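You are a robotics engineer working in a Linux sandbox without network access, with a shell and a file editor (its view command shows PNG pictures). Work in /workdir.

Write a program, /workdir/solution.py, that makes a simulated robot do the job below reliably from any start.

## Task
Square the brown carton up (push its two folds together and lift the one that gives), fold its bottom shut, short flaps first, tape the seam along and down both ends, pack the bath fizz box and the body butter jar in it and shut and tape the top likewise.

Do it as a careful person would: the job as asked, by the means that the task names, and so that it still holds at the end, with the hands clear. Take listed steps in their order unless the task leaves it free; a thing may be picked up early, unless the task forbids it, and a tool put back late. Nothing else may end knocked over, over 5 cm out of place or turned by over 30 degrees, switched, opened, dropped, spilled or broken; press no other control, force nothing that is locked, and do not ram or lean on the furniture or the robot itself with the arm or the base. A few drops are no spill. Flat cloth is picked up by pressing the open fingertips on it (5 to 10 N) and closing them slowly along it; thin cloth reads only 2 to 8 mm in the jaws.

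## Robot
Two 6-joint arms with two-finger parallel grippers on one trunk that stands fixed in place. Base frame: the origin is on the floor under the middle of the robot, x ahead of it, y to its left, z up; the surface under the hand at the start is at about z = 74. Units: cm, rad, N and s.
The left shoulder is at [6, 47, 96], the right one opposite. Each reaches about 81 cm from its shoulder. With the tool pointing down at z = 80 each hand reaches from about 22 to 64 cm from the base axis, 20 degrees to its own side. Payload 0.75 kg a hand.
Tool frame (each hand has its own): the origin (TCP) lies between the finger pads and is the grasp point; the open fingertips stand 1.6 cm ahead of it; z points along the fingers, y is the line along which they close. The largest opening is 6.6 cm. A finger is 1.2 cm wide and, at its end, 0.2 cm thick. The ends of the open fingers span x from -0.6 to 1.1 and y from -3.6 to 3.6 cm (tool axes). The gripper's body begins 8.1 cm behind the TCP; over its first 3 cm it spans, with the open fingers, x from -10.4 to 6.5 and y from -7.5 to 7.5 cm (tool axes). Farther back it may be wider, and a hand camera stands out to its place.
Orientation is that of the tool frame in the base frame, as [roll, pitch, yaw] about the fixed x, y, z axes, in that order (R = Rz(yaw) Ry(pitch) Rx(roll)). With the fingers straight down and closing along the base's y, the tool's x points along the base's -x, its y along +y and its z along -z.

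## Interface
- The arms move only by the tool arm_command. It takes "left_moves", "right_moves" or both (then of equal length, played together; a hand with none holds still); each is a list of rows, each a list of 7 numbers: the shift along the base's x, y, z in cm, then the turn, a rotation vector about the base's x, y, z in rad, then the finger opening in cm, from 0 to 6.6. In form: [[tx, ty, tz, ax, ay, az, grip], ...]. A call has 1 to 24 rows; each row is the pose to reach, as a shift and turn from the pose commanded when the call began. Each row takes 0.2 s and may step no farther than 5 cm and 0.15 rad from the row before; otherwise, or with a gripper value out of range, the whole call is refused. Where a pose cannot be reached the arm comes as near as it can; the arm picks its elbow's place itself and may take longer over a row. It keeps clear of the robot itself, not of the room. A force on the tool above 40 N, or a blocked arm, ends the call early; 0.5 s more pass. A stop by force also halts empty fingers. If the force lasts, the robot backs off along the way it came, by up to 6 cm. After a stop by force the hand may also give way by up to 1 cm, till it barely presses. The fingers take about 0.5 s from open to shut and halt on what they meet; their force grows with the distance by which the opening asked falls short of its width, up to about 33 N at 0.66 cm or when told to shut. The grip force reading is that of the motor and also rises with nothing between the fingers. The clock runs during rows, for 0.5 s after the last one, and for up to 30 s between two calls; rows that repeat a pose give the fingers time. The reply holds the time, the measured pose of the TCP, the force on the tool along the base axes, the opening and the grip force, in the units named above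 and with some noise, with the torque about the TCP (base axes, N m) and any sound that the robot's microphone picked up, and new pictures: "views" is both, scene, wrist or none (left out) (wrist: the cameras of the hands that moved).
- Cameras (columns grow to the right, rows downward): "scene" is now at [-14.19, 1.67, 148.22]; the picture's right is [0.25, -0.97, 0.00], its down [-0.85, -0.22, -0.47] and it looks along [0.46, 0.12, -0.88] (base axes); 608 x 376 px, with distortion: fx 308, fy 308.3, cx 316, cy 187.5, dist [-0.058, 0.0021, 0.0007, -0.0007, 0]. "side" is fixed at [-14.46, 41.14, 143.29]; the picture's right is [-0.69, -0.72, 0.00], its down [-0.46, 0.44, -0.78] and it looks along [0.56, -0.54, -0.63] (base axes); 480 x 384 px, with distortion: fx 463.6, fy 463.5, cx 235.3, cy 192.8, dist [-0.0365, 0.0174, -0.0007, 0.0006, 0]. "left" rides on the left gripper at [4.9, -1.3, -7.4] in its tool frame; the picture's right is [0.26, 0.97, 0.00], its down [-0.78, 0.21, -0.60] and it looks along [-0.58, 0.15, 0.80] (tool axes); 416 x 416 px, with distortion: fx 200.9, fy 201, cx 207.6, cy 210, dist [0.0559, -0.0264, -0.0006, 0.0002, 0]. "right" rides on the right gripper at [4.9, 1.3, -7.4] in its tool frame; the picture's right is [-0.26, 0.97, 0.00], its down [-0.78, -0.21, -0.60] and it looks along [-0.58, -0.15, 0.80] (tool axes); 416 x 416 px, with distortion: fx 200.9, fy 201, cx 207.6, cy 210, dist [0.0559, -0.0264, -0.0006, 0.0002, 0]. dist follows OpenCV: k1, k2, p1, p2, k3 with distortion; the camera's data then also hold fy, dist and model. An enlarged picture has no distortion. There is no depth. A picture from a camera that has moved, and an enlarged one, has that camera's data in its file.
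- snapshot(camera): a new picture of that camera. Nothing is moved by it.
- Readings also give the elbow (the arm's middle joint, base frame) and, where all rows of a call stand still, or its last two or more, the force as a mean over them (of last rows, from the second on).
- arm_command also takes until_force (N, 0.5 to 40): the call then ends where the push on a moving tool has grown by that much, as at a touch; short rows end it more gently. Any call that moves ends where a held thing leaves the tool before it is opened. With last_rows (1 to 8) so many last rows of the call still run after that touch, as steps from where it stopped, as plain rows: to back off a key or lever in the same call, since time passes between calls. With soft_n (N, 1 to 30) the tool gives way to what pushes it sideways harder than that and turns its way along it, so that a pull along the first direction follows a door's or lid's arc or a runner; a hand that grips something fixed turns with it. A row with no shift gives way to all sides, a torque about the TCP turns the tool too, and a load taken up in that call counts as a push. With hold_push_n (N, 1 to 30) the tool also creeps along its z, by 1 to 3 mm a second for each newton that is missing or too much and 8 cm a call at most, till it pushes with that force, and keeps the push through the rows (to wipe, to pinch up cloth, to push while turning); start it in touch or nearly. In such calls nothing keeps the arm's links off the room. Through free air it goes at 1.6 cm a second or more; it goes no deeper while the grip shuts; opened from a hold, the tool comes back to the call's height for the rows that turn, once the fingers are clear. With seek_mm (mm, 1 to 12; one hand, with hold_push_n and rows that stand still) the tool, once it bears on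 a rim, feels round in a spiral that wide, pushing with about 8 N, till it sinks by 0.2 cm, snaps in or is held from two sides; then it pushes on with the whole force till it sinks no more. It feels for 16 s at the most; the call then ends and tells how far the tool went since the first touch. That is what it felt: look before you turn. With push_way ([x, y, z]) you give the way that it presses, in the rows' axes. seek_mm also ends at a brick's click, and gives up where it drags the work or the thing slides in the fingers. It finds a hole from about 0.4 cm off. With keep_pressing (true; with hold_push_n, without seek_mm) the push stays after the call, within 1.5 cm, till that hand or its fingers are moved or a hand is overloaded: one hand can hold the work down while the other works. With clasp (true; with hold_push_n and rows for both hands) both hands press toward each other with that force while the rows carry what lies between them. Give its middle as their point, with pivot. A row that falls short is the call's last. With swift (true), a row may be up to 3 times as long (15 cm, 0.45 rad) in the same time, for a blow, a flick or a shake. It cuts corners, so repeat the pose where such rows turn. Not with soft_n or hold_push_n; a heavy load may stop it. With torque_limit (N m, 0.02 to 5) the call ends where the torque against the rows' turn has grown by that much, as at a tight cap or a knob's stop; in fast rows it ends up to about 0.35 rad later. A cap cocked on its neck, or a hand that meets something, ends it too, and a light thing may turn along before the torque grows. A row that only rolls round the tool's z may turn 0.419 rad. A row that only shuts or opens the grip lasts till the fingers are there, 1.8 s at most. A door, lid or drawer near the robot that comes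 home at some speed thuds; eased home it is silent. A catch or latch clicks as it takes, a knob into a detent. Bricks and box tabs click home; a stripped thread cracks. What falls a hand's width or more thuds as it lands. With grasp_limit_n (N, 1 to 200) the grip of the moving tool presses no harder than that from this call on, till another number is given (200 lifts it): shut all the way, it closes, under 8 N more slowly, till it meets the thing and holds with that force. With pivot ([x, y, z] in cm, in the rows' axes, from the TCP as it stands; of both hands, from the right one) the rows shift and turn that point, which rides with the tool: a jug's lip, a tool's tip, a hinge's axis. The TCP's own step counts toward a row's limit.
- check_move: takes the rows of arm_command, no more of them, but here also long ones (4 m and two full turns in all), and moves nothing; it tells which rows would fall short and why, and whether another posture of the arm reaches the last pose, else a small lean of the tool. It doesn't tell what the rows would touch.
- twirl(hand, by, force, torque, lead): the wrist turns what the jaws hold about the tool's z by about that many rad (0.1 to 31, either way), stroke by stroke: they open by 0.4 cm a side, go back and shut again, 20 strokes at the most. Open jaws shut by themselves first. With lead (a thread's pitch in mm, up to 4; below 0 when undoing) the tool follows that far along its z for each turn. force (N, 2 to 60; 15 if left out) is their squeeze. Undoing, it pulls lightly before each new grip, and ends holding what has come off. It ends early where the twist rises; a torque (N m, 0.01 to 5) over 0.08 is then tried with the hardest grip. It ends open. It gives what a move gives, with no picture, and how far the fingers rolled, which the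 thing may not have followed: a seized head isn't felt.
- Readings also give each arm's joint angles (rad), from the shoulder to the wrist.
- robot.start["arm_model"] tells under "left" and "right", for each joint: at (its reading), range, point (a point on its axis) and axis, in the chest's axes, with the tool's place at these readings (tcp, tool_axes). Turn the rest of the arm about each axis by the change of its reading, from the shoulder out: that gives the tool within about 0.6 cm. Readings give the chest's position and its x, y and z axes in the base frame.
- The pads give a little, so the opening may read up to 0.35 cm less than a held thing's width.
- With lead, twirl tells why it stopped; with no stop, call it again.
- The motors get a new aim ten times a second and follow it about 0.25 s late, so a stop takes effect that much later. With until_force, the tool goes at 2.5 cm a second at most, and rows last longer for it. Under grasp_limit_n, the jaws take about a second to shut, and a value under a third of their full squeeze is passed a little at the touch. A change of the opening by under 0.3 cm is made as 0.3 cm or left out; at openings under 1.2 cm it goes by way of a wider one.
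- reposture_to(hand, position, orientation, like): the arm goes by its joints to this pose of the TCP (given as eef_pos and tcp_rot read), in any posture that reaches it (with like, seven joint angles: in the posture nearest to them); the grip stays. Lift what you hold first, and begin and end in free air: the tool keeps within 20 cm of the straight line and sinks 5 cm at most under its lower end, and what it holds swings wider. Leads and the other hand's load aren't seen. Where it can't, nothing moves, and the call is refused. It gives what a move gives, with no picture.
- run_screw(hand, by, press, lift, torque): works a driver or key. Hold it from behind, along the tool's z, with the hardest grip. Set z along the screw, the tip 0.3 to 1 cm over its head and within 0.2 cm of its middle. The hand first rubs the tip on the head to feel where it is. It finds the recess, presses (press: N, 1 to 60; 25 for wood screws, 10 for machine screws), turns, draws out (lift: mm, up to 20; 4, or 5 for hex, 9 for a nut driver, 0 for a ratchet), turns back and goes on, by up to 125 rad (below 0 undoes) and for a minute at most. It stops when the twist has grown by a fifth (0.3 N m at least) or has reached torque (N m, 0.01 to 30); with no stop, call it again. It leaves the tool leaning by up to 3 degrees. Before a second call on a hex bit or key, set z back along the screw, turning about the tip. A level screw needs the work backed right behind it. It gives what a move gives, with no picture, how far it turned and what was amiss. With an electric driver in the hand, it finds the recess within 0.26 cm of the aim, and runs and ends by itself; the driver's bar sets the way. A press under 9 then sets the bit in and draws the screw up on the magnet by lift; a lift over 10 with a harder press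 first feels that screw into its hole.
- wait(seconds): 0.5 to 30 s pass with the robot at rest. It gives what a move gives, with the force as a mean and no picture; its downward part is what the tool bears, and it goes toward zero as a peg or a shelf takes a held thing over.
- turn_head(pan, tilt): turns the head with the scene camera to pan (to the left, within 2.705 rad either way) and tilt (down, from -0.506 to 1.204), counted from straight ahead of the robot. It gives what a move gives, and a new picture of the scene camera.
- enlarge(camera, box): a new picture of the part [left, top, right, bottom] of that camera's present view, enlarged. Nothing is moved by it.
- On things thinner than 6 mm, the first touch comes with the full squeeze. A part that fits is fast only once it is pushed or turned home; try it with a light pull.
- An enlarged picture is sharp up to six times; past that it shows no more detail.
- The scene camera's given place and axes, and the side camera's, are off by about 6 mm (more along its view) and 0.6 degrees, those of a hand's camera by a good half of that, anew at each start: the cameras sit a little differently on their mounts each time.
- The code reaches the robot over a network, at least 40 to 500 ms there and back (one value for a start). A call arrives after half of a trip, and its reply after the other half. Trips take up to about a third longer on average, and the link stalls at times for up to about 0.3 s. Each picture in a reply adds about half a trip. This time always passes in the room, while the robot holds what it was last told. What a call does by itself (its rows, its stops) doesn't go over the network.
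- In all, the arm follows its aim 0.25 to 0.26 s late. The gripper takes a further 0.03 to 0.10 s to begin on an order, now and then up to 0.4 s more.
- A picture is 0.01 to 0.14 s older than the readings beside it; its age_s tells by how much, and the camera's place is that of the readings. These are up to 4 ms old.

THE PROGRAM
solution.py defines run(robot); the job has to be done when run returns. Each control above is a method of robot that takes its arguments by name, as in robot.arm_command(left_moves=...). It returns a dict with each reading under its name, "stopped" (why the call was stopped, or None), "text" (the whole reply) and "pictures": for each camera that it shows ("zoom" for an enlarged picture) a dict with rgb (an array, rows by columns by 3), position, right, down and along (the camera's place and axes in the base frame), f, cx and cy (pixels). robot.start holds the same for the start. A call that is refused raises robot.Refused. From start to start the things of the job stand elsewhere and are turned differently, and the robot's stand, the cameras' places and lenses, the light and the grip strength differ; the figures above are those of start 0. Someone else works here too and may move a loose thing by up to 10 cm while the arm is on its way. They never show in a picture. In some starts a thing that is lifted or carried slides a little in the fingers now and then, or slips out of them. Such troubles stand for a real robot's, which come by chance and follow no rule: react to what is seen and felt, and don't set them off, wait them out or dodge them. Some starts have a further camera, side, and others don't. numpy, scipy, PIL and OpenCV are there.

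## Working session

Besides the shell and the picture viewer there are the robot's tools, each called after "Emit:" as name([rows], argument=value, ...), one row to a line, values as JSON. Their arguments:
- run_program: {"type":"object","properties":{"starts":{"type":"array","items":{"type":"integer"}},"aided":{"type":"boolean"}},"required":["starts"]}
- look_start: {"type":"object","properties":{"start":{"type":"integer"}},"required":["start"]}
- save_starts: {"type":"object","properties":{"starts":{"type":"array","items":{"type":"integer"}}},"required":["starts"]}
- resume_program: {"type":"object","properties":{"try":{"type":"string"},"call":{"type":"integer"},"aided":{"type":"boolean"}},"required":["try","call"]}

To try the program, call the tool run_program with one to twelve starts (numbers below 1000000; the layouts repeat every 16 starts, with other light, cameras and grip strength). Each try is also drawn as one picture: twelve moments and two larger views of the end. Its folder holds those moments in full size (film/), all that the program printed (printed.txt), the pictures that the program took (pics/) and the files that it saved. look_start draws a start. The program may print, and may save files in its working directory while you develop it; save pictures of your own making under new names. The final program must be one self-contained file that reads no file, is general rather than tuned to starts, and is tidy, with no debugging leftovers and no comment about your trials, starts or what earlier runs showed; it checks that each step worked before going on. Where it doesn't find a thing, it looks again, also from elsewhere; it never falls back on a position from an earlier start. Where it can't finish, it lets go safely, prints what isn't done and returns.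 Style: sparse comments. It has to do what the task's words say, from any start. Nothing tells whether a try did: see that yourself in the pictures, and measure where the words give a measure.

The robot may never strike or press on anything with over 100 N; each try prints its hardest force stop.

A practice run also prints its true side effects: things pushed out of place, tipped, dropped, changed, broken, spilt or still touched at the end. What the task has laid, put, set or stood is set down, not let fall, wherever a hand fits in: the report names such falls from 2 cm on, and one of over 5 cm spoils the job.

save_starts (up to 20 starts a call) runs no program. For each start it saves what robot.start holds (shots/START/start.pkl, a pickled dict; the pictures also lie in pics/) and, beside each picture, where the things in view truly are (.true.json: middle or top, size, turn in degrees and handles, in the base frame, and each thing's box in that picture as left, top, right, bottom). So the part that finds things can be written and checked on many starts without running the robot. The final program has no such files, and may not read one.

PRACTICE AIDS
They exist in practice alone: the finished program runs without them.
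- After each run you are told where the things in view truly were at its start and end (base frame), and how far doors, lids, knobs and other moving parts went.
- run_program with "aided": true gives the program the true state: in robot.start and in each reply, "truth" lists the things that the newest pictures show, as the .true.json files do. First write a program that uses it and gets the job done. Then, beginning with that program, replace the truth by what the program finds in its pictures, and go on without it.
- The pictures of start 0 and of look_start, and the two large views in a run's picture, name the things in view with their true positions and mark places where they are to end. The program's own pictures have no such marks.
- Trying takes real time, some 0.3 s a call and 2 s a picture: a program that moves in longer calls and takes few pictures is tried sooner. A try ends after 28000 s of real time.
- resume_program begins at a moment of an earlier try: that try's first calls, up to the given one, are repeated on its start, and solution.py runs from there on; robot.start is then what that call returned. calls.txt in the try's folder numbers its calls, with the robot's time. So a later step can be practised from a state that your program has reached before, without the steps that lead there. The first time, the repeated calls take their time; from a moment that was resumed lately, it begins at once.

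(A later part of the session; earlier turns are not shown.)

```bash
cd /workdir && cat dev/dbg.py dev/e11.py dev/e14.py
```

```text
import json, pickle, os
from PIL import Image
np.set_printoptions(precision=2, suppress=True, linewidth=160)
def log(*a):
    with open('log.txt','a') as f: print(*a, file=f)
def truth(g): return {t['name']:t for t in g.read.get('truth') or []}
def fmt(v,d=1): return ','.join(f'{x:.{d}f}' for x in v)
def state(g, tag='', hands=HANDS, rot=False):
    T = truth(g); out = f"{tag} t={g.read['clock']:.0f} "
    c = T.get('brown carton')
    if c: out += f"C={fmt(c['centre'])} y{c['yaw']:.0f} t{c['tilt']} "
    for n in sorted(T):
        t = T[n]
        if 'now' in t and (abs(t['now'])>0.5 and 'flap' in n or 'left wall' in n or 'right wall' in n and 'brown carton left wall' not in T): out += ''.join(w[0] for w in n.split()[2:])+f"={t['now']:.0f} "
    for h in hands:
        out += f"| {h[0]} {fmt(g.tip(h))} e={fmt(g.lag(h))} F={fmt(g.force(h),0)} "
        if rot: out += f"re={fmt(np.degrees(logm(g.rot(h)@g.arm[h].R.T)))} o={g.opening(h)} "
    log(out+(' STOP '+g.read['stopped'][11:70] if g.read['stopped'] else '')+''.join(' SHORT '+str(v)[:110] for k,v in g.read.items() if 'out of reach' in k))
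    with open('truth.jsonl','a') as fo: fo.write(json.dumps({'tag':tag,'t':g.read['clock'],'truth':g.read.get('truth'),'aim':{h:[g.arm[h].p.tolist(),g.arm[h].R.tolist()] for h in HANDS},'r':{k:v for k,v in g.read.items() if k not in('pictures','truth','arm_model')}})+'\n')
def snap(g,cam): return g.take(g.robot.snapshot(camera=cam))['pictures'][cam]
def zoom(g,cam,P,half):
    c = g.cams[cam]; H,W = c['rgb'].shape[:2]
    u,v = project(c,P); hw = half*c['f']/np.linalg.norm(np.asarray(P)-c['position']); hh = hw*H/W
    box = [int(max(0,u-hw)),int(max(0,v-hh)),int(min(W,u+hw)),int(min(H,v+hh))]
    try: return g.take(g.robot.enlarge(camera=cam,box=box))['pictures']['zoom']
    except g.robot.Refused as e: log('refused',e)
def head(g,pan,tilt): return g.take(g.robot.turn_head(pan=pan,tilt=tilt))
def tp(P,R,grip=None): return (np.asarray(P,float)-TIP*R[:,2],R,grip)
import re, time
def which():
    m = re.search(r'start(\d+)', os.getcwd())
    return int(m.group(1)) if m else -1
def tl(g,*names):
    T=truth(g)
    for n in T:
        if any(k in n for k in names): log('   ',{k:v for k,v in T[n].items() if k not in('box','size','moves','shut_open')})
ROLLER = vec(23.5,-3.4,0)
def gun_truth(g, R0):
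    from scipy.optimize import least_squares
    t = truth(g).get('red tape gun')
    if not t: return None
    c,o = vec(*t['centre']),vec(*t['handles'][0])
    def res(w):
        R=expm(w)@R0; dy=(np.arctan2(R[1,0],R[0,0])-np.radians(t['yaw'])+np.pi)%(2*np.pi)-np.pi
        return np.r_[(R@vec(9.34,1.70,0)-(c-o))/0.05, dy*np.hypot(*R[:2,0])/0.006, (np.arccos(R[2,2])-np.radians(t['tilt']))/0.006, w/0.2]
    R=expm(least_squares(res,np.zeros(3)).x)@R0
    return (o+c-R@vec(9.34,1.70,0))/2, R
class Held:
    def __init__(s,g,phi=38,gx=4.3):
        s.g=g; s.R=(turn(Y,-phi)@DOWN).T; s.p=vec(0,0,1.4)-s.R@vec(gx,0,-1.7)
    def measure(s,tag=''):
        g=s.g; m=gun_truth(g,g.rot('right')@s.R)
        if m is None or np.linalg.norm(m[0]-g.pos('right'))>9: log('   no gun'); return
        R=g.rot('right').T@m[1]; p=g.rot('right').T@(m[0]-g.pos('right'))
        log(f'   gun {tag} roller={fmt(m[0]+m[1]@ROLLER)} axis={fmt(m[1][:,2],2)} dR={fmt(np.degrees(logm(s.R.T@R)))} droller={fmt(p+R@ROLLER-s.p-s.R@ROLLER)}')
        return p,R
    def update(s,tag=''):
        m=s.measure(tag)
        if m: s.p,s.R=m
    def pose(s,P,lean,az=0):
        Rg=turn(Z,az)@turn(Y,90-lean)@turn(X,90); R=Rg@s.R.T
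        return (vec(*P)-R@(s.p+s.R@ROLLER),R,0)
def pick_gun(g,gx=4.3):
    g.go('right',vec(30,-28,106)); head(g,-0.5,0.85)
    t = truth(g).get('red tape gun',{'yaw':10,'handles':[[32.1,-46.3,76.9]]}); G = turn(Z,t['yaw']); o = vec(*t['handles'][0])
    R = G@DOWN; p = o+G@vec(gx,0,-0.2)
    g.move({'right':[(p+12*Z,R,5),(p+5*Z,R,5)]}); g.settle('right')
    g.go('right',p,speed=6); g.go('right',grip=0); g.take(g.robot.wait(seconds=0.5))
    g.shift('right',G@vec(3,0,20),speed=8)
    return Held(g),p,R
WALLS=('front','right','back','left')
def parts_model(c,R,th,fl):
    """truth-like points of the carton; fl[(wall,end)] in degrees"""
    d=vec(np.cos(th),0,np.sin(th)); n=vec(-np.sin(th),0,np.cos(th)); out={}
    for w,mid,inw,h in(('front',-7.525*d,Z,4.3),('back',7.525*d,-Z,4.3),('right',10.5*X,n,3.9),('left',-10.5*X,-n,3.9)):
        m=mid-0.175*inw
        out['brown carton'+('' if w=='front' else f' {w} wall'),'centre']=m
        for e,s in(('top',1),('bottom',-1)):
            f=np.radians(fl.get((w,e),0)); p=m+s*h*Y
            out[f'brown carton {w} {e} flap','pivot']=p; out[f'brown carton {w} {e} flap','centre']=p+3.8*(s*Y*np.cos(f)+inw*np.sin(f))
    return {k:c+R@v for k,v in out.items()}
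class CT: pass
def carton_truth(T):
    fl={(w,e):T[f'brown carton {w} {e} flap']['now'] for w in WALLS for e in('top','bottom') if f'brown carton {w} {e} flap' in T}
    ths=[T[f'brown carton {w} wall']['now'] if w!='back' else 180-T['brown carton back wall']['now'] for w in WALLS[1:] if f'brown carton {w} wall' in T]
    best=None
    for th in ([np.mean(ths)] if ths else range(0,136,1)):
        M=parts_model(np.zeros(3),np.eye(3),np.radians(th),fl); K=[k for k in M if k[0] in T and k[1] in T[k[0]]]
        if len(K)<3: return None
        A=np.array([M[k] for k in K]); B=np.array([T[k[0]][k[1]] for k in K]); a,b=A.mean(0),B.mean(0)
        r,e=Rot.align_vectors(B-b,A-a)
        if best is None or e<best[0]: best=(e,th,r.as_matrix(),b-r.as_matrix()@a)
    t=CT(); t.err,t.th,t.R,t.c=best; t.fl=fl; return t
def cstate(g,tag='',hands=HANDS):
    t=carton_truth(truth(g)); out=f"{tag} t={g.read['clock']:.0f} "
    if t:
        out+=f"c={fmt(t.c)} e1={fmt(t.R[:,0],2)} top={fmt(t.R[:,1],2)} th={t.th:.0f} "
        for e in('bottom','top'): out+=e[0].upper()+'['+' '.join(f"{t.fl[w,e]:.0f}" if (w,e) in t.fl else '-' for w in ('front','back','right','left'))+'] '
    for h in hands: out += f"| {h[0]} {fmt(g.tip(h))} e={fmt(g.lag(h))} F={fmt(g.force(h),0)} "
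    log(out+(' STOP '+g.read['stopped'][11:70] if g.read['stopped'] else '')+''.join(' SHORT '+str(v)[:110] for k,v in g.read.items() if 'out of reach' in k)+''.join(f' {k}={v}' for k,v in g.read.items() if k=='heard'))
    with open('truth.jsonl','a') as fo: fo.write(json.dumps({'tag':tag,'t':g.read['clock'],'truth':g.read.get('truth'),'aim':{h:[g.arm[h].p.tolist(),g.arm[h].R.tolist()] for h in HANDS},'r':{k:v for k,v in g.read.items() if k not in('pictures','truth','arm_model')}})+'\n')
    return t
def save_ck(g,name,extra=None):
    g.take(g.robot.wait(seconds=0.5))
    pickle.dump({'arm':{h:dict(g.arm[h].__dict__) for h in HANDS},'cams':g.cams,'clock':g.read['clock'],'read':g.read,'extra':extra},open(f'ck_{name}.pkl','wb'))
    log(f"CK {name} {g.read['clock']}")
def load_ck(robot,path):
    d=pickle.load(open(path,'rb')); g=Rig.__new__(Rig); g.robot=robot; g.read=robot.start if 'left_eef_pos' in robot.start else d['read']; g.cams=d['cams']; g.arm={}
    for h in HANDS: g.arm[h]=Arm.__new__(Arm); g.arm[h].__dict__.update(d['arm'][h])
    return g,d['extra']
def mock_resume(robot,path):
    g,extra=load_ck(robot,path)
    for h in HANDS: robot.q[h]=g.arm[h].q; robot.cmd[h]=g.arm[h].sent
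    return g,extra
SIDE={'left':1,'right':-1}
def square(g):
    c = vec(*truth(g)['brown carton']['centre']); yaw=truth(g)['brown carton']['yaw']
    Q = turn(Z,yaw+90); W = lambda *v: vec(c[0],c[1],0)+Q@vec(*v)
    def RL(t): return Q@frame(turn(X,-t)@-Z, x=Y)
    def RR(t): return Q@frame(turn(X,t)@-Z, x=-Y)
    def wall():
        T=truth(g)
        return T['brown carton left wall']['now'] if 'brown carton left wall' in T else 180-T['brown carton back wall']['now']
    L,R = RL(22),RR(22)
    g.move({'left':[tp(W(0,13,82),L,0),tp(W(0,13,76),L,0)],'right':[tp(W(0,-28,82),R,0),tp(W(0,-28,76),R,0)]})
    g.settle(*HANDS)
    zl,zr=74.45,74.75
    for dl,dr in ((0,0),(0.15,0.15),(-0.1,0.3),(0.2,-0.2)):
        c = vec(*truth(g)['brown carton']['centre'])
        g.move({'left':[tp(W(0,12.5,zl+dl+.5),L),tp(W(0,11.3,zl+dl),L)],'right':[tp(W(0,-27.5,zr+dr+.5),R),tp(W(0,-26.3,zr+dr),R)]},speed=3)
        for k in range(3,7):
            yl,yr = 11.3-0.4*k, -26.3+0.4*k
            ok=g.move({'left':[tp(W(0,yl,zl+dl),L)],'right':[tp(W(0,yr,zr+dr),R)]},speed=2)
            if not ok or g.force('left')[1]-g.force('right')[1]>36: break
        g.move({'right':[tp(W(0,yr+.05,zr+dr+1.2),R),tp(W(0,yr+.3,zr+dr+3.2),R)]},speed=2); cstate(g,'up')
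        if wall()>4 or 'mock' in os.getcwd(): break
        g.move({'right':[tp(W(0,yr,zr),R)]},speed=4)
        g.move({'left':[tp(W(0,yl+0.5,zl),L),tp(W(0,13,zl+0.3),L)],'right':[tp(W(0,yr-0.5,zr),R),tp(W(0,-28,zr+0.3),R)]},speed=4)
    def at(th,rho,tl_,tr_,mid,inl=0,inr=0):
        r,a=np.radians([rho,th-rho]); A=21*vec(0,np.cos(r),np.sin(r)); C=15*vec(0,-np.cos(a),np.sin(a))
        B=vec(0,mid-(A+C)[1]/2,74.35); L,R=RL(tl_),RR(tr_); d=min(1,rho/15)*0.8; e=min(1,(th-rho)/20)*0.7
        return {'left':tp(W(*(B+A+(0.1-inl)*Y))+L[:,2]*d+L[:,0]*0.5*d,L),'right':tp(W(*(B+C+inr*Y))+R[:,2]*e+R[:,0]*0.35,R)}
    def go(*a,speed=5):
        g.move({h:[v] for h,v in at(*a).items()},speed=speed); cstate(g,f'at {a[:2]}')
    for a in ((25,0,22,22,-6.8,0.5,0.3),(40,8,22,22,-7,0.3,0.2),(60,20,25,22,-7),(75,28,28,22,-7),(90,37,32,24,-7),(105,46,36,26,-7),(120,56,40,30,-7),(133,66,40,34,-7)): go(*a)
    zoom(g,'scene',W(0,-7,84),26)
    g.take(g.robot.wait(seconds=10)); cstate(g,'held')
    for a in ((120,68,38,40,-7),(108,72,34,46,-7),(100,78,30,50,-7),(97,85,30,52,-7),(95,91,30,52,-7)): go(*a)
    zoom(g,'scene',W(0,-7,84),26)
    g.move({'left':[(g.arm['left'].p+vec(0,6,0),None,None)],'right':[(g.arm['right'].p+vec(0,-4,2),None,None)]},speed=3); cstate(g,'released')
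def clasp_poses(c,V,d,tilt,gap,grip=6.6):
    out={}; t=np.radians(tilt)
    for h,s in SIDE.items():
        R=frame(-s*V*np.cos(t)-d*np.sin(t),x=s*V*np.sin(t)-d*np.cos(t))
        out[h]=(c+s*V*(7.87+gap)-R@vec(-0.6 if tilt else 0.25,0,TIP),R,grip)
    return out
def both(g,*steps,**o): return g.move({h:[s[h] for s in steps] for h in HANDS},**o)
def rebend(g,poses,bend):
    g.move({h:[(vec(*g.arm[h].p[:2],max(g.arm[h].p[2],poses[h][0][2])),None,poses[h][2])] for h in poses})
    for h,(p,R,_) in poses.items():
        q=g.arm[h].ik(p,R,bend)
        if q is None: raise Trouble('no ik')
        g.repose(h,q)
    cstate(g,'rebent')
def squeeze(g,pose,V,want=14):
    both(g,pose(0.5),speed=4); base=(g.force('left')-g.force('right'))@V
    for gap in np.arange(-0.4,-2.2,-0.3):
        both(g,pose(gap),speed=2); f=(g.force('left')-g.force('right'))@V-base; cstate(g,f'squeeze {gap:.1f} f={f:.0f}')
        if f>want: break
    return gap
def stand(g,T=0):
    snap(g,'scene'); t=cstate(g,'lying'); w=t.R[:,1]; U=unit(vec(w[0],w[1],0)); V=np.cross(Z,U); c=t.c
    if 'mock' in os.getcwd(): c=vec(35,-7,84.85)
    c=vec(c[0],c[1],84.85); yaw=np.degrees(np.arctan2(U[1],U[0])); c1=vec(32.5,-6,0); yaw1=-14
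    def at(a,up,gap,skew=0):
        r=np.radians(a); z=74+11.9*np.sin(r)+10.85*np.cos(r)+up; k=a/90; Q=turn(Z,yaw*(1-k)+yaw1*k)@turn(Y,a)
        P=clasp_poses(vec(*(c*(1-k)+c1*k)[:2],z)+Q@vec(-1.5,0,2.5),Q@Y,-Q@X,T,gap)
        return {h:(p+SIDE[h]*skew/2*Q@Z,R,o) for h,(p,R,o) in P.items()}
    rebend(g,at(0,10,7),-1); both(g,at(0,0,3.5)); g.settle(*HANDS); cstate(g,'beside')
    gap=squeeze(g,lambda k:at(0,0,k),V)
    both(g,at(0,2.5,gap),speed=4); cstate(g,'lifted')
    for a in (30,60,90):
        both(g,*[at(b,2.5,gap) for b in (a-20,a-10,a)],speed=8); cstate(g,f'{a}')
    both(g,at(90,0.4,gap),speed=3); t=cstate(g,'down'); skew=0
    for _ in range(4):
        e=-15*np.cos(np.radians(t.th))
        if abs(e)<0.15 or 'mock' in os.getcwd(): break
        skew+=e; both(g,at(90,0.4,gap,skew),speed=2); t=cstate(g,f'skew {skew:.1f}')
    both(g,at(90,0,gap,skew),at(90,0,3,skew),speed=3); cstate(g,'free'); zoom(g,'scene',t.c,26)
    both(g,at(90,13,8))
STAGES=[('lying',square),('standing',stand)]
def run(robot):
    todo=STAGES
    if CK:
        g,extra=(mock_resume if 'mock' in os.getcwd() else load_ck)(robot,CK); todo=STAGES[[s[0] for s in STAGES].index(STAGE)+1:]
    else:
        g = Rig(robot)
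        for h in HANDS: g.repose(h)
        head(g,0.0,0.85)
    for name,f in todo:
        f(g); snap(g,'scene'); cstate(g,name); save_ck(g,name)
END={'left':-1,'right':1}
class Rim:
    def __init__(s,g,tag='rim'):
        t=cstate(g,tag)
        if 'mock' in os.getcwd(): t=CT(); t.c=vec(31.9,-5.9,85.9); t.R=turn(Z,-12)@np.diag([-1.,1,-1])[:,[0,2,1]]; t.th=np.pi/2
        U=unit(vec(*t.R[:2,0],0)); s.U=U*np.sign(U[0]); s.V=np.cross(Z,s.U); s.c=t.c; s.o=t.c+3.9*Z
    def at(s,u,v,h): return s.o+u*s.U+v*s.V+h*Z
    def long(s,h,f,tilt,r=5.6,off=0.4,u=0,up=0):
        k=SIDE[h]; a=np.radians(f); R=frame(turn(s.U,-k*tilt)@-Z,x=-k*s.V)
        return tp(s.at(u,k*(7.7-r*np.sin(a)+off*np.cos(a)),0.4+up+r*np.cos(a)+off*np.sin(a)),R,0)
    def end(s,h,A,H,o):
        e=END[h]; k=SIDE[h]; inw=-e*s.U; M=turn(s.U,-k*(20 if e>0 else 12)); up_=M@Z; t=np.radians(25)
        z=inw*np.sin(t)-up_*np.cos(t); R=frame(z,x=M@(k*s.V)); across=inw*np.cos(t)+up_*np.sin(t)
        return tp(s.at(e*(10.68-A),0,H)-across*o/2,R,o)
    def short(s,h,f,lead=0):
        a=np.radians(f); r=np.interp(f,(30,105),(5.9,4.2)); A=r*np.sin(a)-0.3*np.cos(a); H=r*np.cos(a)+0.3*np.sin(a)
        return s.end(h,A+lead*np.interp(f,(0,15,45,75),(0,1,1,0)),H,min(np.interp(f,(15,60),(1,6)),(A+0.2)/0.9 if f>95 else 9))
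    def wedge(s,u,hh,tilt=25,side=12,v=2.5):
        M=turn(s.U,-side); t=np.radians(tilt); z=s.U*np.sin(t)-M@Z*np.cos(t); across=s.U*np.cos(t)+M@Z*np.sin(t)
        return tp(s.at(u,v,hh)-3.45*across,frame(z,x=-M@s.V),6.6)
    def hold(s,u,hh,tilt=20):
        return tp(s.at(u,0,hh),frame(turn(s.V,-tilt)@-Z,x=s.U),6.6)
def two(f,*a,**k): return {h:f(h,*a,**k) for h in HANDS}
PARK={'left':vec(28,20,107),'right':vec(28,-29,107)}
def transit(g,m,poses,bend=1):
    g.move({h:[(PARK[h],None,None)] for h in poses},speed=18)
    for h,(p,R,o) in poses.items():
        if g.arm[h].q[4]*bend<0: g.repose(h,g.arm[h].ik(PARK[h],R,bend))
    g.move({h:[(PARK[h],R,o)] for h,(p,R,o) in poses.items()},free=True,spin=0.65)
    g.move({h:[v] for h,v in poses.items()},speed=18)
def splay(g):
    m=Rim(g); pose=lambda f,**k: two(m.long,f,22,off=-0.6,**k)
    transit(g,m,pose(20,up=6)); both(g,pose(20)); g.settle(*HANDS); cstate(g,'ready')
    for fs in ((0,-15,-30),(-45,-60),(-75,-90),(-105,)):
        both(g,*[pose(f) for f in fs],speed=5); cstate(g,f'f {fs[-1]}')
    zoom(g,'scene',m.c,26)
    both(g,pose(-80),pose(-50,up=1),pose(-50,up=7),speed=8); cstate(g,'back')
def shorts(g):
    m=Rim(g)
    transit(g,m,{h:m.end(h,-1,10,1) for h in HANDS}); both(g,two(m.end,-2,8,1)); both(g,{'left':m.end('left',-2,1,1),'right':m.end('right',-2,5.9,1)}); g.settle(*HANDS); cstate(g,'ready')
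    g.move({'left':[m.end('left',0,1,1)]},speed=4)
    for h in ('right','left'):
        if h=='left': g.move({h:[m.end(h,-1.5,1,1),m.end(h,-1.5,5.9,1)]},speed=8)
        for fs in ((0,15),(30,),(45,60),(75,90),(105,)):
            g.move({h:[m.short(h,f,0.8) for f in fs]},speed=4); cstate(g,f'{h} {fs[-1]}')
    zoom(g,'scene',m.c,26)
    both(g,two(m.short,120),speed=4); cstate(g,'120')
    both(g,two(m.short,100),two(m.short,75),two(m.end,3,5,6),two(m.end,3,9,6),speed=7); cstate(g,'back')
def longs(g):
    m=Rim(g)
    transit(g,m,{'left':m.wedge(5.0,12),'right':m.long('right',-70,40,r=11,u=3,up=6)}); g.move({'left':[m.wedge(5.0,5)],'right':[m.long('right',-85,40,r=9.5,u=3)]}); g.settle(*HANDS); cstate(g,'ready')
    for u,hh in ((5,2.5),(5,1),(4.8,-0.2)):
        g.move({'left':[m.wedge(u,hh)]},speed=4); cstate(g,f'wedge {hh}')
    zoom(g,'scene',m.c,26)
    for fs in ((-85,-70,-55),(-40,-25),(-10,0),(15,30),(45,60),(75,90)):
        g.move({'right':[m.long('right',f,40,u=3) for f in fs]},speed=5); cstate(g,f'right {fs[-1]}')
        if fs[-1] in(30,90): zoom(g,'scene',m.c,26)
    g.move({'left':[m.wedge(4,3),m.wedge(3,9)]},speed=6); m2=Rim(g,'out')
    transit(g,m,{'left':m.long('left',-70,40,r=11,up=6)}); g.move({'left':[m.long('left',-85,40,r=9.5)]})
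    for fs in ((-85,-70,-55,-40,-25),(-10,0,15,30),(45,60,75,90)):
        g.move({'left':[m2.long('left',f,40) for f in fs]},speed=5); cstate(g,f'left {fs[-1]}')
    g.take(g.robot.wait(seconds=3)); zoom(g,'scene',m.c,26)
    both(g,*[{'left':m2.long('left',f,40,up=up),'right':m.long('right',f,40,u=3,up=up)} for f,up in((70,0),(45,0),(25,0),(0,6))],speed=7); cstate(g,'back'); zoom(g,'scene',m.c,26)
STAGES=[('lying',square),('standing',stand),('shorts',shorts),('splayed',splay),('longs',longs)]
```

```bash
cd /workdir && cat dev/e16.py dev/e17.py dev/e18.py; cat res.py; cat dev/mock.py
```

```text
def byjoints(g,h,*qs):
    for q in qs: g.repose(h,q)
class Gun:
    def __init__(s,g,m):
        s.g=g; s.m=m; s.H=Held(g); s.H.p,s.H.R=g.arm['right'].gun[:2]; s.az=np.degrees(np.arctan2(m.U[1],m.U[0])); s.cam='side' if 'side' in g.cams else 'scene'
    def P(s,u,h,lean,v=0): return s.H.pose(s.m.at(u,v,h),lean,s.az)
    def step(s,tag,*ps,speed=4,pic=None):
        g,m=s.g,s.m
        ok=g.move({'right':[s.P(*p) for p in ps]},speed=speed); cstate(g,tag,('right',))
        t=gun_truth(g,g.rot('right')@s.H.R)
        if t: r=t[0]+t[1]@ROLLER-m.o; log(f'      roller u,v,h={r@m.U:.1f},{r@m.V:.1f},{r[2]:.1f} lean={np.degrees(np.arctan2(t[1][:,0]@m.U,-t[1][2,0])):.0f} axis={fmt(t[1][:,2],2)} T={g.read["right_ft_torque"]} est={fmt((g.pos("right")+g.rot("right")@(s.H.p+s.H.R@ROLLER)-m.o)@np.column_stack([m.U,m.V,Z]))}')
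        if pic is not None: zoom(g,s.cam,m.at(pic,0,-1),13); snap(g,'scene')
    def keep(s): s.g.arm['right'].gun=(s.H.p,s.H.R,*s.g.arm['right'].gun[2:]); s.g.arm['right'].rim=s.m.__dict__
def resume_gun(g):
    m=Rim.__new__(Rim); m.__dict__.update(g.arm['right'].rim); snap(g,'scene'); return m,Gun(g,m)
def first(g):
    snap(g,'scene'); m=Rim(g); G=Gun(g,m); P=G.P; step=G.step
    a=g.arm['right']; p,R,_=P(12,8,0,-20); q=a.ik(p,R,-1); log('q',a.q,q)
    g.shift('right',6*Z); g.swing({'right':(p,R,0)},-1); log(g.joints('right')); snap(g,'scene'); G.H.update('upright')
    g.move({'right':[P(14.5,0,-12,-12),P(14.5,-5,-10)]},speed=10); g.settle('right'); G.H.update('far')
    step('press',(11.5,-5,-10),(9.5,-5,-10),speed=3)
    step('up',(9.5,-2,-10),(10.3,0.3,-10),speed=3)
    step('corner',(10.5,0.9,-10),(9.5,0.9,-8),speed=2)
    step('top',(0.5,0.8,0),pic=5)
    g.shift('left',vec(-1,0,3),speed=4); cstate(g,'left up'); g.shift('left',vec(0,14,4))
    p,R,o=tp(m.at(2,5.3,0),m.long('left',90,35)[1],0)
    g.move({'left':[(p+8*m.V+6*Z,R,o)]},free=True); g.move({'left':[(p+3*Z,R,o)]}); g.move({'left':[(p-0.4*Z,R,o)]},speed=4); cstate(g,'steady')
    step('top',(-9,0.8,5),pic=0); G.keep()
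def cut(g):
    m,G=resume_gun(g); step=G.step
    G.cam='scene'
    g.shift('left',-0.4*Z,speed=2)
    step('edge',(-11,1.0,3),(-13,1.2,3),speed=3)
    step('lean',(-14,1,25),(-15,1,62),speed=3)
    G.H.update('leaned'); step('aimed',(-13.2,0.6,62),speed=3); G.H.update('again'); step('aimed',(-13.0,0.6,62),speed=3)
    for u in (-11.8,-10.6): step(f'in {u}',(u,0.6,62),speed=2)
    for h in (-1,-2.5,-4.5): step(f'down {h}',(-10.6,h,62),speed=3,pic=-11)
    for L,u,h in ((52,-11,-5),(42,-11.5,-5.5)): step(f'tip {L}',(u,h,L),speed=3,pic=-11)
    step('away',(-15,-5,42),speed=3); step('up',(-16,3,35),speed=6,pic=-11)
    g.shift('left',vec(0,0,3)); g.shift('left',vec(0,8,6)); g.move({'right':[G.P(0,7,30),G.P(4,10,0,-18)]}); g.take(g.robot.wait(seconds=3)); zoom(g,'scene',m.c,20); zoom(g,G.cam,m.c,20); news(g)
def held(g):
    m=Rim(g)
    g.move({'right':[m.long('right',f,40,u=3) for f in (15,35,55,75,92)]},speed=6)
    p,R,o=m.hold(-6.5,9); transit(g,m,{'left':(p+1.5*m.V,R,o)})
    for hh,v in ((4,1.5),(1.5,0.5),(0.3,0),(-0.5,0)):
        p,R,o=m.hold(-6.5,hh); g.move({'left':[(p+v*m.V,R,o)]},speed=4); cstate(g,f'hold {hh}')
    g.move({'right':[m.long('right',90,40,u=3,up=3),m.long('right',60,40,u=3,up=9)]},speed=8); cstate(g,'alone')
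    transit(g,m,{'right':(vec(30,-30,106),DOWN,5)})
FLIP=turn(Z,180)
def pick(g,gx=4.3):
    head(g,-0.5,0.85); a=g.arm['right']
    t = truth(g).get('red tape gun',{'yaw':10,'handles':[[32.1,-46.3,76.9]]}); G = turn(Z,t['yaw']); o = vec(*t['handles'][0])
    p = o+G@vec(gx,0,-0.2); q=a.ik(p,G@DOWN); q[5]=min(q[5]+np.pi,2.98); R=a.fk(q)[1]
    g.move({'right':[(p+18*Z,R,5)]},free=True,spin=0.65); g.move({'right':[(p+5*Z,R,5)]}); g.settle('right')
    g.go('right',p,speed=6); g.go('right',grip=0); g.take(g.robot.wait(seconds=0.5))
    H=Held(g,16); H.R=FLIP@H.R; H.p=FLIP@H.p
    for k in (3,3,4,5,9):
        g.shift('right',vec(0,0,k),speed=6); H.measure(f'lift {k}')
    head(g,-0.35,0.85); H.update('lifted'); zoom(g,'scene',g.pos('right'),22); log(H.p,H.R)
    a.gun=(H.p,H.R,p,R)
STAGES=[('longs',None),('held',held),('gun',pick),('first',first),('cut',cut)]
def gunback(g):
    a=g.arm['right']; p,R=a.gun[2:]
    g.swing({'right':(p+24*Z,R,0)},1); head(g,-0.5,0.85); cstate(g,'over'); tl(g,'gun')
    g.go('right',p+8*Z); g.go('right',p+0.2*Z,speed=4); tl(g,'gun'); cstate(g,'down')
    g.go('right',grip=5.5); g.shift('right',12*Z); tl(g,'gun'); head(g,0,0.85)
    g.swing({h:(PARK[h],DOWN,6.6) for h in HANDS},1,spin=0.65)
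def tumble(g,c,yaw,outline,sense,grasp,c1,yaw1,x0,tilt=(0,0)):
    corners=np.array([(u,0,z) for u in outline[:2] for z in outline[2:]])
    def at(k,up,gap):
        Q=turn(Z,yaw*(1-k)+yaw1*k)@turn(Y,sense*90*k); mid=vec(*(c[:2]*(1-k)+c1[:2]*k),74+up-(corners@Q[2]).min())
        return {h:clasp_poses(mid+Q@grasp,Q@Y,-Q@x0,t,gap)[h] for h,t in zip(HANDS,tilt)}
    V=heading(yaw+90)
    if g.arm['left'].q[4]>0: g.move({h:[(PARK[h],None,None)] for h in HANDS},speed=18)
    g.swing(at(0,13,7),-1,spin=0.65); log([g.joints(h) for h in HANDS]); both(g,at(0,0,3.5)); g.settle(*HANDS); cstate(g,'beside')
    gap=squeeze(g,lambda k:at(0,0,k),V)
    both(g,at(0,2.5,gap),speed=4); cstate(g,'lifted')
    for n in (3,6,9):
        both(g,*[at(b/9,2.5,gap) for b in (n-2,n-1,n)],speed=8); cstate(g,f'{n}0')
    both(g,at(1,0.3,gap),speed=3); t=cstate(g,'down')
    both(g,at(1,-0.2,gap),at(1,-0.2,3),speed=3); t=cstate(g,'free'); zoom(g,'scene',t.c,26)
    both(g,at(1,13,7))
def pose_now(g,fake):
    snap(g,'scene'); t=cstate(g,'now')
    if 'mock' in os.getcwd(): return vec(*fake[:3]),fake[3]
    V=t.R[:,2]*np.sign(t.R[1,2]); return t.c,np.degrees(np.arctan2(V[1],V[0]))-90
def flip1(g):
    c,yaw=pose_now(g,(32,-6,86,-9))
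    tumble(g,c,yaw,(-10.85,10.85,-11.9,4.5),1,vec(-4.7,0,2),vec(36,-5,0),-15,-Z)
def flip2(g):
    c,yaw=pose_now(g,(36,-5,85,-15))
    tumble(g,c,yaw,(-11.9,4.5,-10.85,10.85),1,vec(-2,0,4.7),vec(38,-4,0),-15,X,(50,22))
    g.swing({h:(PARK[h],DOWN,6.6) for h in HANDS},1,spin=0.65)
    zoom(g,'scene',vec(39,-6,80),20)
def up_rim(g,tag='rim'):
    snap(g,'scene'); m=Rim(g,tag)
    if 'mock' in os.getcwd(): m.c=vec(38,-4,78.5); m.o=m.c+3.9*Z; m.U=heading(-15); m.V=np.cross(Z,m.U)
    return m
def splay2(g):
    m=up_rim(g); pose=lambda f,**k: two(m.long,f,22,off=-0.6,**k)
    transit(g,m,pose(20,up=6)); both(g,pose(20)); g.settle(*HANDS); cstate(g,'ready')
    for fs in ((0,-15,-30,-45,-60),(-75,-90,-105)):
        both(g,*[pose(f) for f in fs],speed=7); cstate(g,f'f {fs[-1]}')
    both(g,pose(-80),pose(-50,up=1),pose(-50,up=9),speed=10); cstate(g,'back')
    g.move({h:[(PARK[h],None,None)] for h in HANDS},speed=18)
def pack1(g,name,u,v,slide,off,tilt):
    head(g,0.3,0.85); t=truth(g)[name]; c=vec(*t['centre']); a=g.arm['left']; top=t['foot_top_z'][1]; H=t['size'][2]
    if 'box' in name: d=heading(t['yaw']); d=d*np.sign(d@(c-a.shoulder))
    else: d=turn(Z,60)@unit((c-a.shoulder)*vec(1,1,0))
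    lean=lambda d: frame(d*np.sin(np.radians(tilt))-Z*np.cos(np.radians(tilt)),x=-d)
    R=lean(d); p=vec(c[0],c[1],top-0.6)+off*d
    g.move({'left':[(p+16*Z,R,6.6)]},free=True); g.go('left',p+5*Z); g.settle('left'); snap(g,'left'); cstate(g,'over',('left',))
    g.go('left',p,speed=5); g.go('left',grip=0,grasp_limit_n=12); g.take(g.robot.wait(seconds=0.5)); log(g.opening('left'),g.read['left_gripper_force']); tl(g,name)
    g.go('left',vec(p[0],p[1],95),speed=10); tl(g,name)
    head(g,0.05,0.85); m=up_rim(g); R=lean(m.U); P=lambda u,h: m.at(u+off,v,h-3.8-3.9+H-0.6)
    g.go('left',P(u,16)+(4-v)*m.V,R); g.settle('left'); g.go('left',P(u,6),speed=8); cstate(g,'in',('left',)); tl(g,name); zoom(g,'scene',m.c+4*Z,20)
    g.go('left',P(u,0.3),speed=4); tl(g,name); g.go('left',P(u+slide,0),speed=3); cstate(g,'down',('left',)); tl(g,name); zoom(g,'scene',m.c+4*Z,20)
    g.go('left',grip=min(6.6,g.opening('left')+1.2)); g.go('left',P(u,6),speed=6); g.go('left',P(u-1,16)+(4-v)*m.V); cstate(g,'out',('left',)); tl(g,name)
def pack(g):
    pack1(g,'body butter jar',6,2,1.3,0,30)
    pack1(g,'bath fizz box',-2.3,-2.3,0,1.8,18)
    g.go('left',PARK['left']); zoom(g,'scene',vec(38,-4,82),20)
STAGES+=[('gunback',gunback),('flip1',flip1),('flip2',flip2),('splay2',splay2),('packed',pack)]
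def roll_over(g,c,yaw,outline,angle,grasp,c1,yaw1,x0,tl_,tr_):
    corners=np.array([(u,0,z) for u in outline[:2] for z in outline[2:]])
    def at(k,up,gap,skew=0):
        A=turn(Z,yaw*(1-k)+yaw1*k); Q=A@turn(Y,angle*k); V=A@Y
        P=vec(*(c[:2]*(1-k)+c1[:2]*k),74+up-(corners@Q[2]).min())+Q@grasp; out={}
        for h,s,x,t,o in (('left',1,-Z,np.interp(k,*tl_),0),('right',-1,Q@x0,np.interp(k,*tr_),6.6)):
            t=np.radians(t); R=frame(-s*V*np.cos(t)+x*np.sin(t),x=x)
            out[h]=(P+s*V*(7.87+gap+0.6*abs(np.sin(t)))+s*skew/2*A@X-TIP*R[:,2],R,o)
        return out
    def gripped(tag):
        t=cstate(g,tag)
        if t and 'mock' not in os.getcwd(): log('     ',[fmt((g.tip(h)-t.c)@t.R) for h in HANDS],f"lag={(g.lag('left')-g.lag('right'))@t.R[:,2]:.2f}")
        return t
    V=heading(yaw+90)
    g.move({h:[(PARK[h],None,None)] for h in HANDS},speed=18)
    g.swing(at(0,13,7),-1,spin=0.65); log([g.joints(h) for h in HANDS]); both(g,at(0,0,3.5)); g.settle(*HANDS); cstate(g,'beside')
    both(g,at(0,0,0.5),speed=4)
    for gap in np.arange(-0.6,-2.5,-0.4):
        both(g,at(0,0,gap),speed=2); gripped(f'gap {gap:.1f}')
        if (g.lag('left')-g.lag('right'))@V>1.1: break
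    both(g,at(0,3,gap),speed=4); gripped('lifted'); n=abs(angle)//10
    for i in range(3,n+1,3):
        both(g,*[at(b/n,3,gap) for b in (i-2,i-1,i)],speed=8); gripped(f'{i}0')
    both(g,at(1,0.2,gap),speed=3); t=gripped('down')
    both(g,at(1,0,gap),at(1,0,3),speed=3); t=cstate(g,'free'); zoom(g,'scene',t.c,26)
    both(g,at(1,15,7)); g.swing({h:(PARK[h],DOWN,6.6) for h in HANDS},1,spin=0.65)
def flip(g):
    c,yaw=pose_now(g,(32,-6,86,-9))
    roll_over(g,c,yaw,(-10.85,10.85,-11.9,4.5),180,vec(0,0,-1.6),vec(38,-4,0),-15,turn(Y,17)@Z,((0,0.1,0.85,1),(30,25,25,48)),((0,1),(-12,20)))
def fingers(m,h,u,v,hh,lead,o=6.6,tilt=25):
    """Open hand at an end: the inner (lead=1) or outer (-1) fingertip at u,v,hh"""
    e,k=END[h],SIDE[h]; inw=-e*m.U; M=turn(m.U,-k*(24 if e>0 else 12)); t=np.radians(tilt)
    R=frame(inw*np.sin(t)-M@Z*np.cos(t),x=M@(-k*m.V)); across=inw*np.cos(t)+M@Z*np.sin(t)
    return tp(m.at(u,v,hh)-lead*across*o/2,R,o)
def far_short(m,f,lead=0.8):
    a=np.radians(f); r=np.interp(f,(30,100),(5.9,4.6)); A=r*np.sin(a)-0.3*np.cos(a)+lead*np.interp(f,(0,15,45,75),(0,1,1,0)); H=r*np.cos(a)+0.3*np.sin(a)
    return fingers(m,'right',10.68-A,-3,H,1,np.interp(f,(15,60),(1,5.6)))
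def near_short(m,f,r=5.9):
    a=np.radians(f); return fingers(m,'left',-10.68+r*np.sin(a)-0.3*np.cos(a),2.5,r*np.cos(a)+0.3*np.sin(a),-1)
def last_long(m,f,u=-6.5,r=None,up=0):
    a=np.radians(f); r=r or np.interp(f,(-50,30,90),(6.2,5.6,4.3)); lean=np.interp(f,(-60,0,75),(32,20,0))
    R=turn(m.U,-lean)@frame(turn(m.V,-np.interp(f,(0,80),(0,30)))@-Z,x=-m.U); y=R[:,1]*np.sign(R[:,1]@m.V)
    return tp(m.at(u,7.7-r*np.sin(a)+0.3*np.cos(a),0.4+up+r*np.cos(a)+0.3*np.sin(a))-3.3*y,R,6.6)
def fold(g):
    m=up_rim(g)
    transit(g,m,{'left':fingers(m,'left',-13,2.5,9,-1),'right':fingers(m,'right',12.7,-6,9.5,1,1)})
    both(g,{'left':fingers(m,'left',-13,2.5,0.3,-1),'right':fingers(m,'right',12.7,-3,5.9,1,1)}); g.settle(*HANDS); cstate(g,'ready')
    g.move({'left':[fingers(m,'left',-11,2.5,0,-1)]},speed=4)
    for fs in ((0,15,30,45),(60,75,90,100)): g.move({'right':[far_short(m,f) for f in fs]},speed=5); cstate(g,f'far {fs[-1]}')
    g.move({'left':[fingers(m,'left',-11.8,2.5,1,-1),fingers(m,'left',-11.8,2.5,5.9,-1)]},speed=8)
    for fs in ((0,15,30,45),(60,75,90)): g.move({'left':[near_short(m,f) for f in fs]},speed=5); cstate(g,f'near {fs[-1]}')
    zoom(g,'scene',m.c,22)
    for u,hh in ((-3.6,-0.9),(-2.4,-2.0),(-1.4,-3.0)): g.move({'left':[fingers(m,'left',u,2.5,hh,-1)]},speed=4); cstate(g,f'wedge {u}')
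    g.move({'right':[fingers(m,'right',7,-3,3,1,5.6),fingers(m,'right',9,-6,10,1,5.6)]},speed=8); cstate(g,'alone'); zoom(g,'scene',m.c,22)
    g.move({'right':[m.long('right',-70,40,r=11,u=3,up=6),m.long('right',-85,40,r=9.5,u=3)]}); g.settle('right')
    for fs in ((-85,-70,-55,-40,-25,-10,0),(15,30,45,60,75,90)):
        g.move({'right':[m.long('right',f,40,u=3) for f in fs]},speed=6); cstate(g,f'right {fs[-1]}')
    g.move({'left':[fingers(m,'left',-2,2.5,0,-1),fingers(m,'left',-3,4,8,-1)]},speed=8); m=up_rim(g,'out')
    g.move({'left':[last_long(m,-62,r=10,up=6)]},free=True,spin=0.65); g.move({'left':[last_long(m,-75,r=9.5)]})
    for fs in ((-75,-55,-40,-25,-10,0),(15,30,45,60,75,90)):
        g.move({'left':[last_long(m,f) for f in fs]},speed=6); cstate(g,f'left {fs[-1]}')
    g.move({'left':[last_long(m,90,up=-1.2)]},speed=3); cstate(g,'pressed'); zoom(g,'scene',m.c,22)
    g.move({'right':[m.long('right',90,40,u=3,up=3),m.long('right',60,40,u=3,up=12)]},speed=8); cstate(g,'alone')
    transit(g,m,{'right':(vec(30,-30,106),DOWN,5)})
def tape(g):
    m=up_rim(g); G=Gun(g,m); P=G.P; step=G.step; G.cam='scene'
    g.shift('right',6*Z); g.swing({'right':P(12,15,0,-20)},-1); snap(g,'scene'); G.H.update('upright')
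    g.move({'right':[P(14.5,4,-10,-12),P(14.5,-4.5,-10)]},speed=10); g.settle('right'); G.H.update('far')
    step('press',(11.5,-4.5,-10),(9.5,-4.5,-10),speed=3,pic=11)
    step('up',(9.5,-2,-10),(10.3,0.3,-10),speed=3)
    step('corner',(10.5,0.9,-10),(9.5,0.9,-8),speed=2)
    step('top',(2,0.8,0),pic=5)
    R=turn(m.U,-40)@frame(turn(m.V,5)@-Z,x=-m.U); S=lambda u,hh: tp(m.at(u,5.3,hh),R,0)
    g.shift('left',vec(0,0,3),speed=6); g.move({'left':[tp(m.at(-6,3,4),frame(turn(m.V,-10)@-Z,x=-m.U),0),S(-5,4),S(1,3)]}); g.move({'left':[S(1,-0.8)]},speed=4); cstate(g,'steady')
    step('top',(-9,0.8,5),pic=0); step('edge',(-11,1.0,3),(-13,1.2,3),speed=3)
    step('lean',(-14,1.5,25),(-15,2,53),speed=4)
    G.H.update('leaned'); step('aimed',(-13.2,0.6,53),speed=3); G.H.update('again')
    step('in',(-13,0.6,53),(-10.6,0.2,53),speed=2)
    for h in (-2,-4): step(f'down {h}',(-10.6,h,53),speed=3,pic=-11)
    step('tip',(-11.3,-4.5,40),speed=3,pic=-11)
    step('away',(-14,-3,36),speed=3); step('up',(-15,4,35),speed=6,pic=-11)
    g.shift('left',vec(0,0,3)); g.shift('left',vec(0,8,9)); g.move({'right':[G.P(0,10,30),G.P(4,17,0,-18)]}); G.H.update('end'); zoom(g,'scene',m.c,20); G.keep()
STAGES=[('gunback',None),('flip',flip),('splay2',splay2),('packed',pack),('folded',fold),('gun',pick),('taped',tape),('gunback2',gunback)]
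#!/usr/bin/env python3
"""res.py FILE RUN CK : builds solution.py resuming from a checkpoint, prints the call number"""
import sys,re,os,glob
src=''.join(open(f'/workdir/dev/{n}.py').read() for n in sys.argv[1].split(','))
if len(sys.argv)>2:
    run=sys.argv[2]; d=f'/workdir/runs/{run}'
    t=float(re.search(rf'CK {sys.argv[3]} (\S+)',open(d+'/log.txt').read()).group(1))
    L=[l.split() for l in open(d+'/calls.txt') if l[0].isdigit()]
    k=min((l for l in L if 'wait' in l),key=lambda l:abs(float(l[1])-t)); print('resume',run,'call',k)
    src+=f"\nCK={d+'/ck_'+sys.argv[3]+'.pkl'!r}\nSTAGE={sys.argv[3]!r}\n"
else: src+="\nCK=STAGE=None\n"
open('/workdir/solution.py','w').write(src)
"""Dry run: python3 dev/mock.py START  (ideal arms, static truth)."""
import sys,os,pickle,json,copy,runpy,numpy as np
sys.path.insert(0,'/workdir/dev'); os.chdir('/workdir')
from core import *
from lay import L
class Mock:
    class Refused(Exception): pass
    def __init__(s,n):
        s.start=pickle.load(open(f'/workdir/shots/{n%16}/start.pkl','rb'))
        T=dict(L[n%16]); T.setdefault('red tape gun',{'name':'red tape gun','centre':[41,-43,76.9],'yaw':10,'tilt':0,'handles':[[32.1,-46.3,76.9]]})
        s.start['truth']=list(T.values()); s.r={k:v for k,v in s.start.items() if k not in('pictures','arm_model')}; s.r['stopped']=None; s.r['text']=''
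        s.arm={h:Arm(s.start,h) for h in HANDS}; s.q={h:np.array(s.start[h+'_joint angles'])[s.arm[h].used] for h in HANDS}
        s.cmd={h:s.arm[h].fk(s.q[h])[:2] for h in HANDS}; s.trace=[]; s.calls=0
    def put(s,h,p,R,like=None):
        a=s.arm[h]; q=a.nearest(p,R,s.q[h] if like is None else like)
        if q is None: print('MOCK miss',h,p); q=s.q[h]
        if like is None and np.abs(q-s.q[h]).max()>0.45: print('MOCK jump',h,np.round(p),np.round(q,2),np.round(s.q[h],2))
        s.q[h]=q; s.r[h+'_eef_pos']=list(p); s.r[h+'_tcp_rot']=list(Rot.from_matrix(R).as_euler('xyz')); s.r[h+'_joint angles']=list(np.insert(q,2,0))
    def reply(s,dt=0.5,pics=()):
        s.r['clock']+=dt; s.calls+=1; r=dict(s.r); r['pictures']={k:s.start['pictures'].get(k,s.start['pictures']['scene']) for k in pics}; return r
    def arm_command(s,left_moves=None,right_moves=None,**o):
        M={h:m for h,m in(('left',left_moves),('right',right_moves)) if m}; n=len(next(iter(M.values())))
        for i in range(n):
            for h,m in M.items():
                p,R=s.cmd[h]; s.put(h,p+m[i][:3],expm(m[i][3:6])@R); s.r[h+'_opening']=m[i][6]
            s.trace.append((s.calls,dict(s.q),{h:s.r[h+'_opening'] for h in HANDS}))
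        for h,m in M.items(): p,R=s.cmd[h]; s.cmd[h]=(p+m[-1][:3],expm(m[-1][3:6])@R)
        return s.reply(0.2*n+0.7)
    def reposture_to(s,hand,position,orientation,like=None):
        R=Rot.from_euler('xyz',orientation).as_matrix(); s.put(hand,np.array(position),R,np.delete(like,2)); s.cmd[hand]=(np.array(position),R); return s.reply(2)
    def snapshot(s,camera): return s.reply(.2,[camera])
    def enlarge(s,camera,box): return s.reply(.2,['zoom'])
    def turn_head(s,pan,tilt): return s.reply(1,['scene'])
    def wait(s,seconds): return s.reply(seconds)
if __name__=='__main__':
    n=int(sys.argv[1]); m=Mock(n); d=f'/tmp/mock_start{n}'; os.makedirs(d,exist_ok=True); os.chdir(d); os.system('rm -f log.txt truth.jsonl')
    try: runpy.run_path('/workdir/solution.py')['run'](m)
    finally:
        print('calls',m.calls,'clock',round(m.r['clock']))
        for h in HANDS:
            Q=np.array([t[1][h] for t in m.trace]); print(h,'qmin',Q.min(0).round(2),'qmax',Q.max(0).round(2))
        for h in HANDS:
            c=sorted({(t[0],round(abs(t[1][h][4]),1)) for t in m.trace if abs(t[1][h][4])<0.27}); c and print(h,'near singular',dict(c[::-1]))
        pickle.dump(m.trace,open('trace.pkl','wb'))
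```

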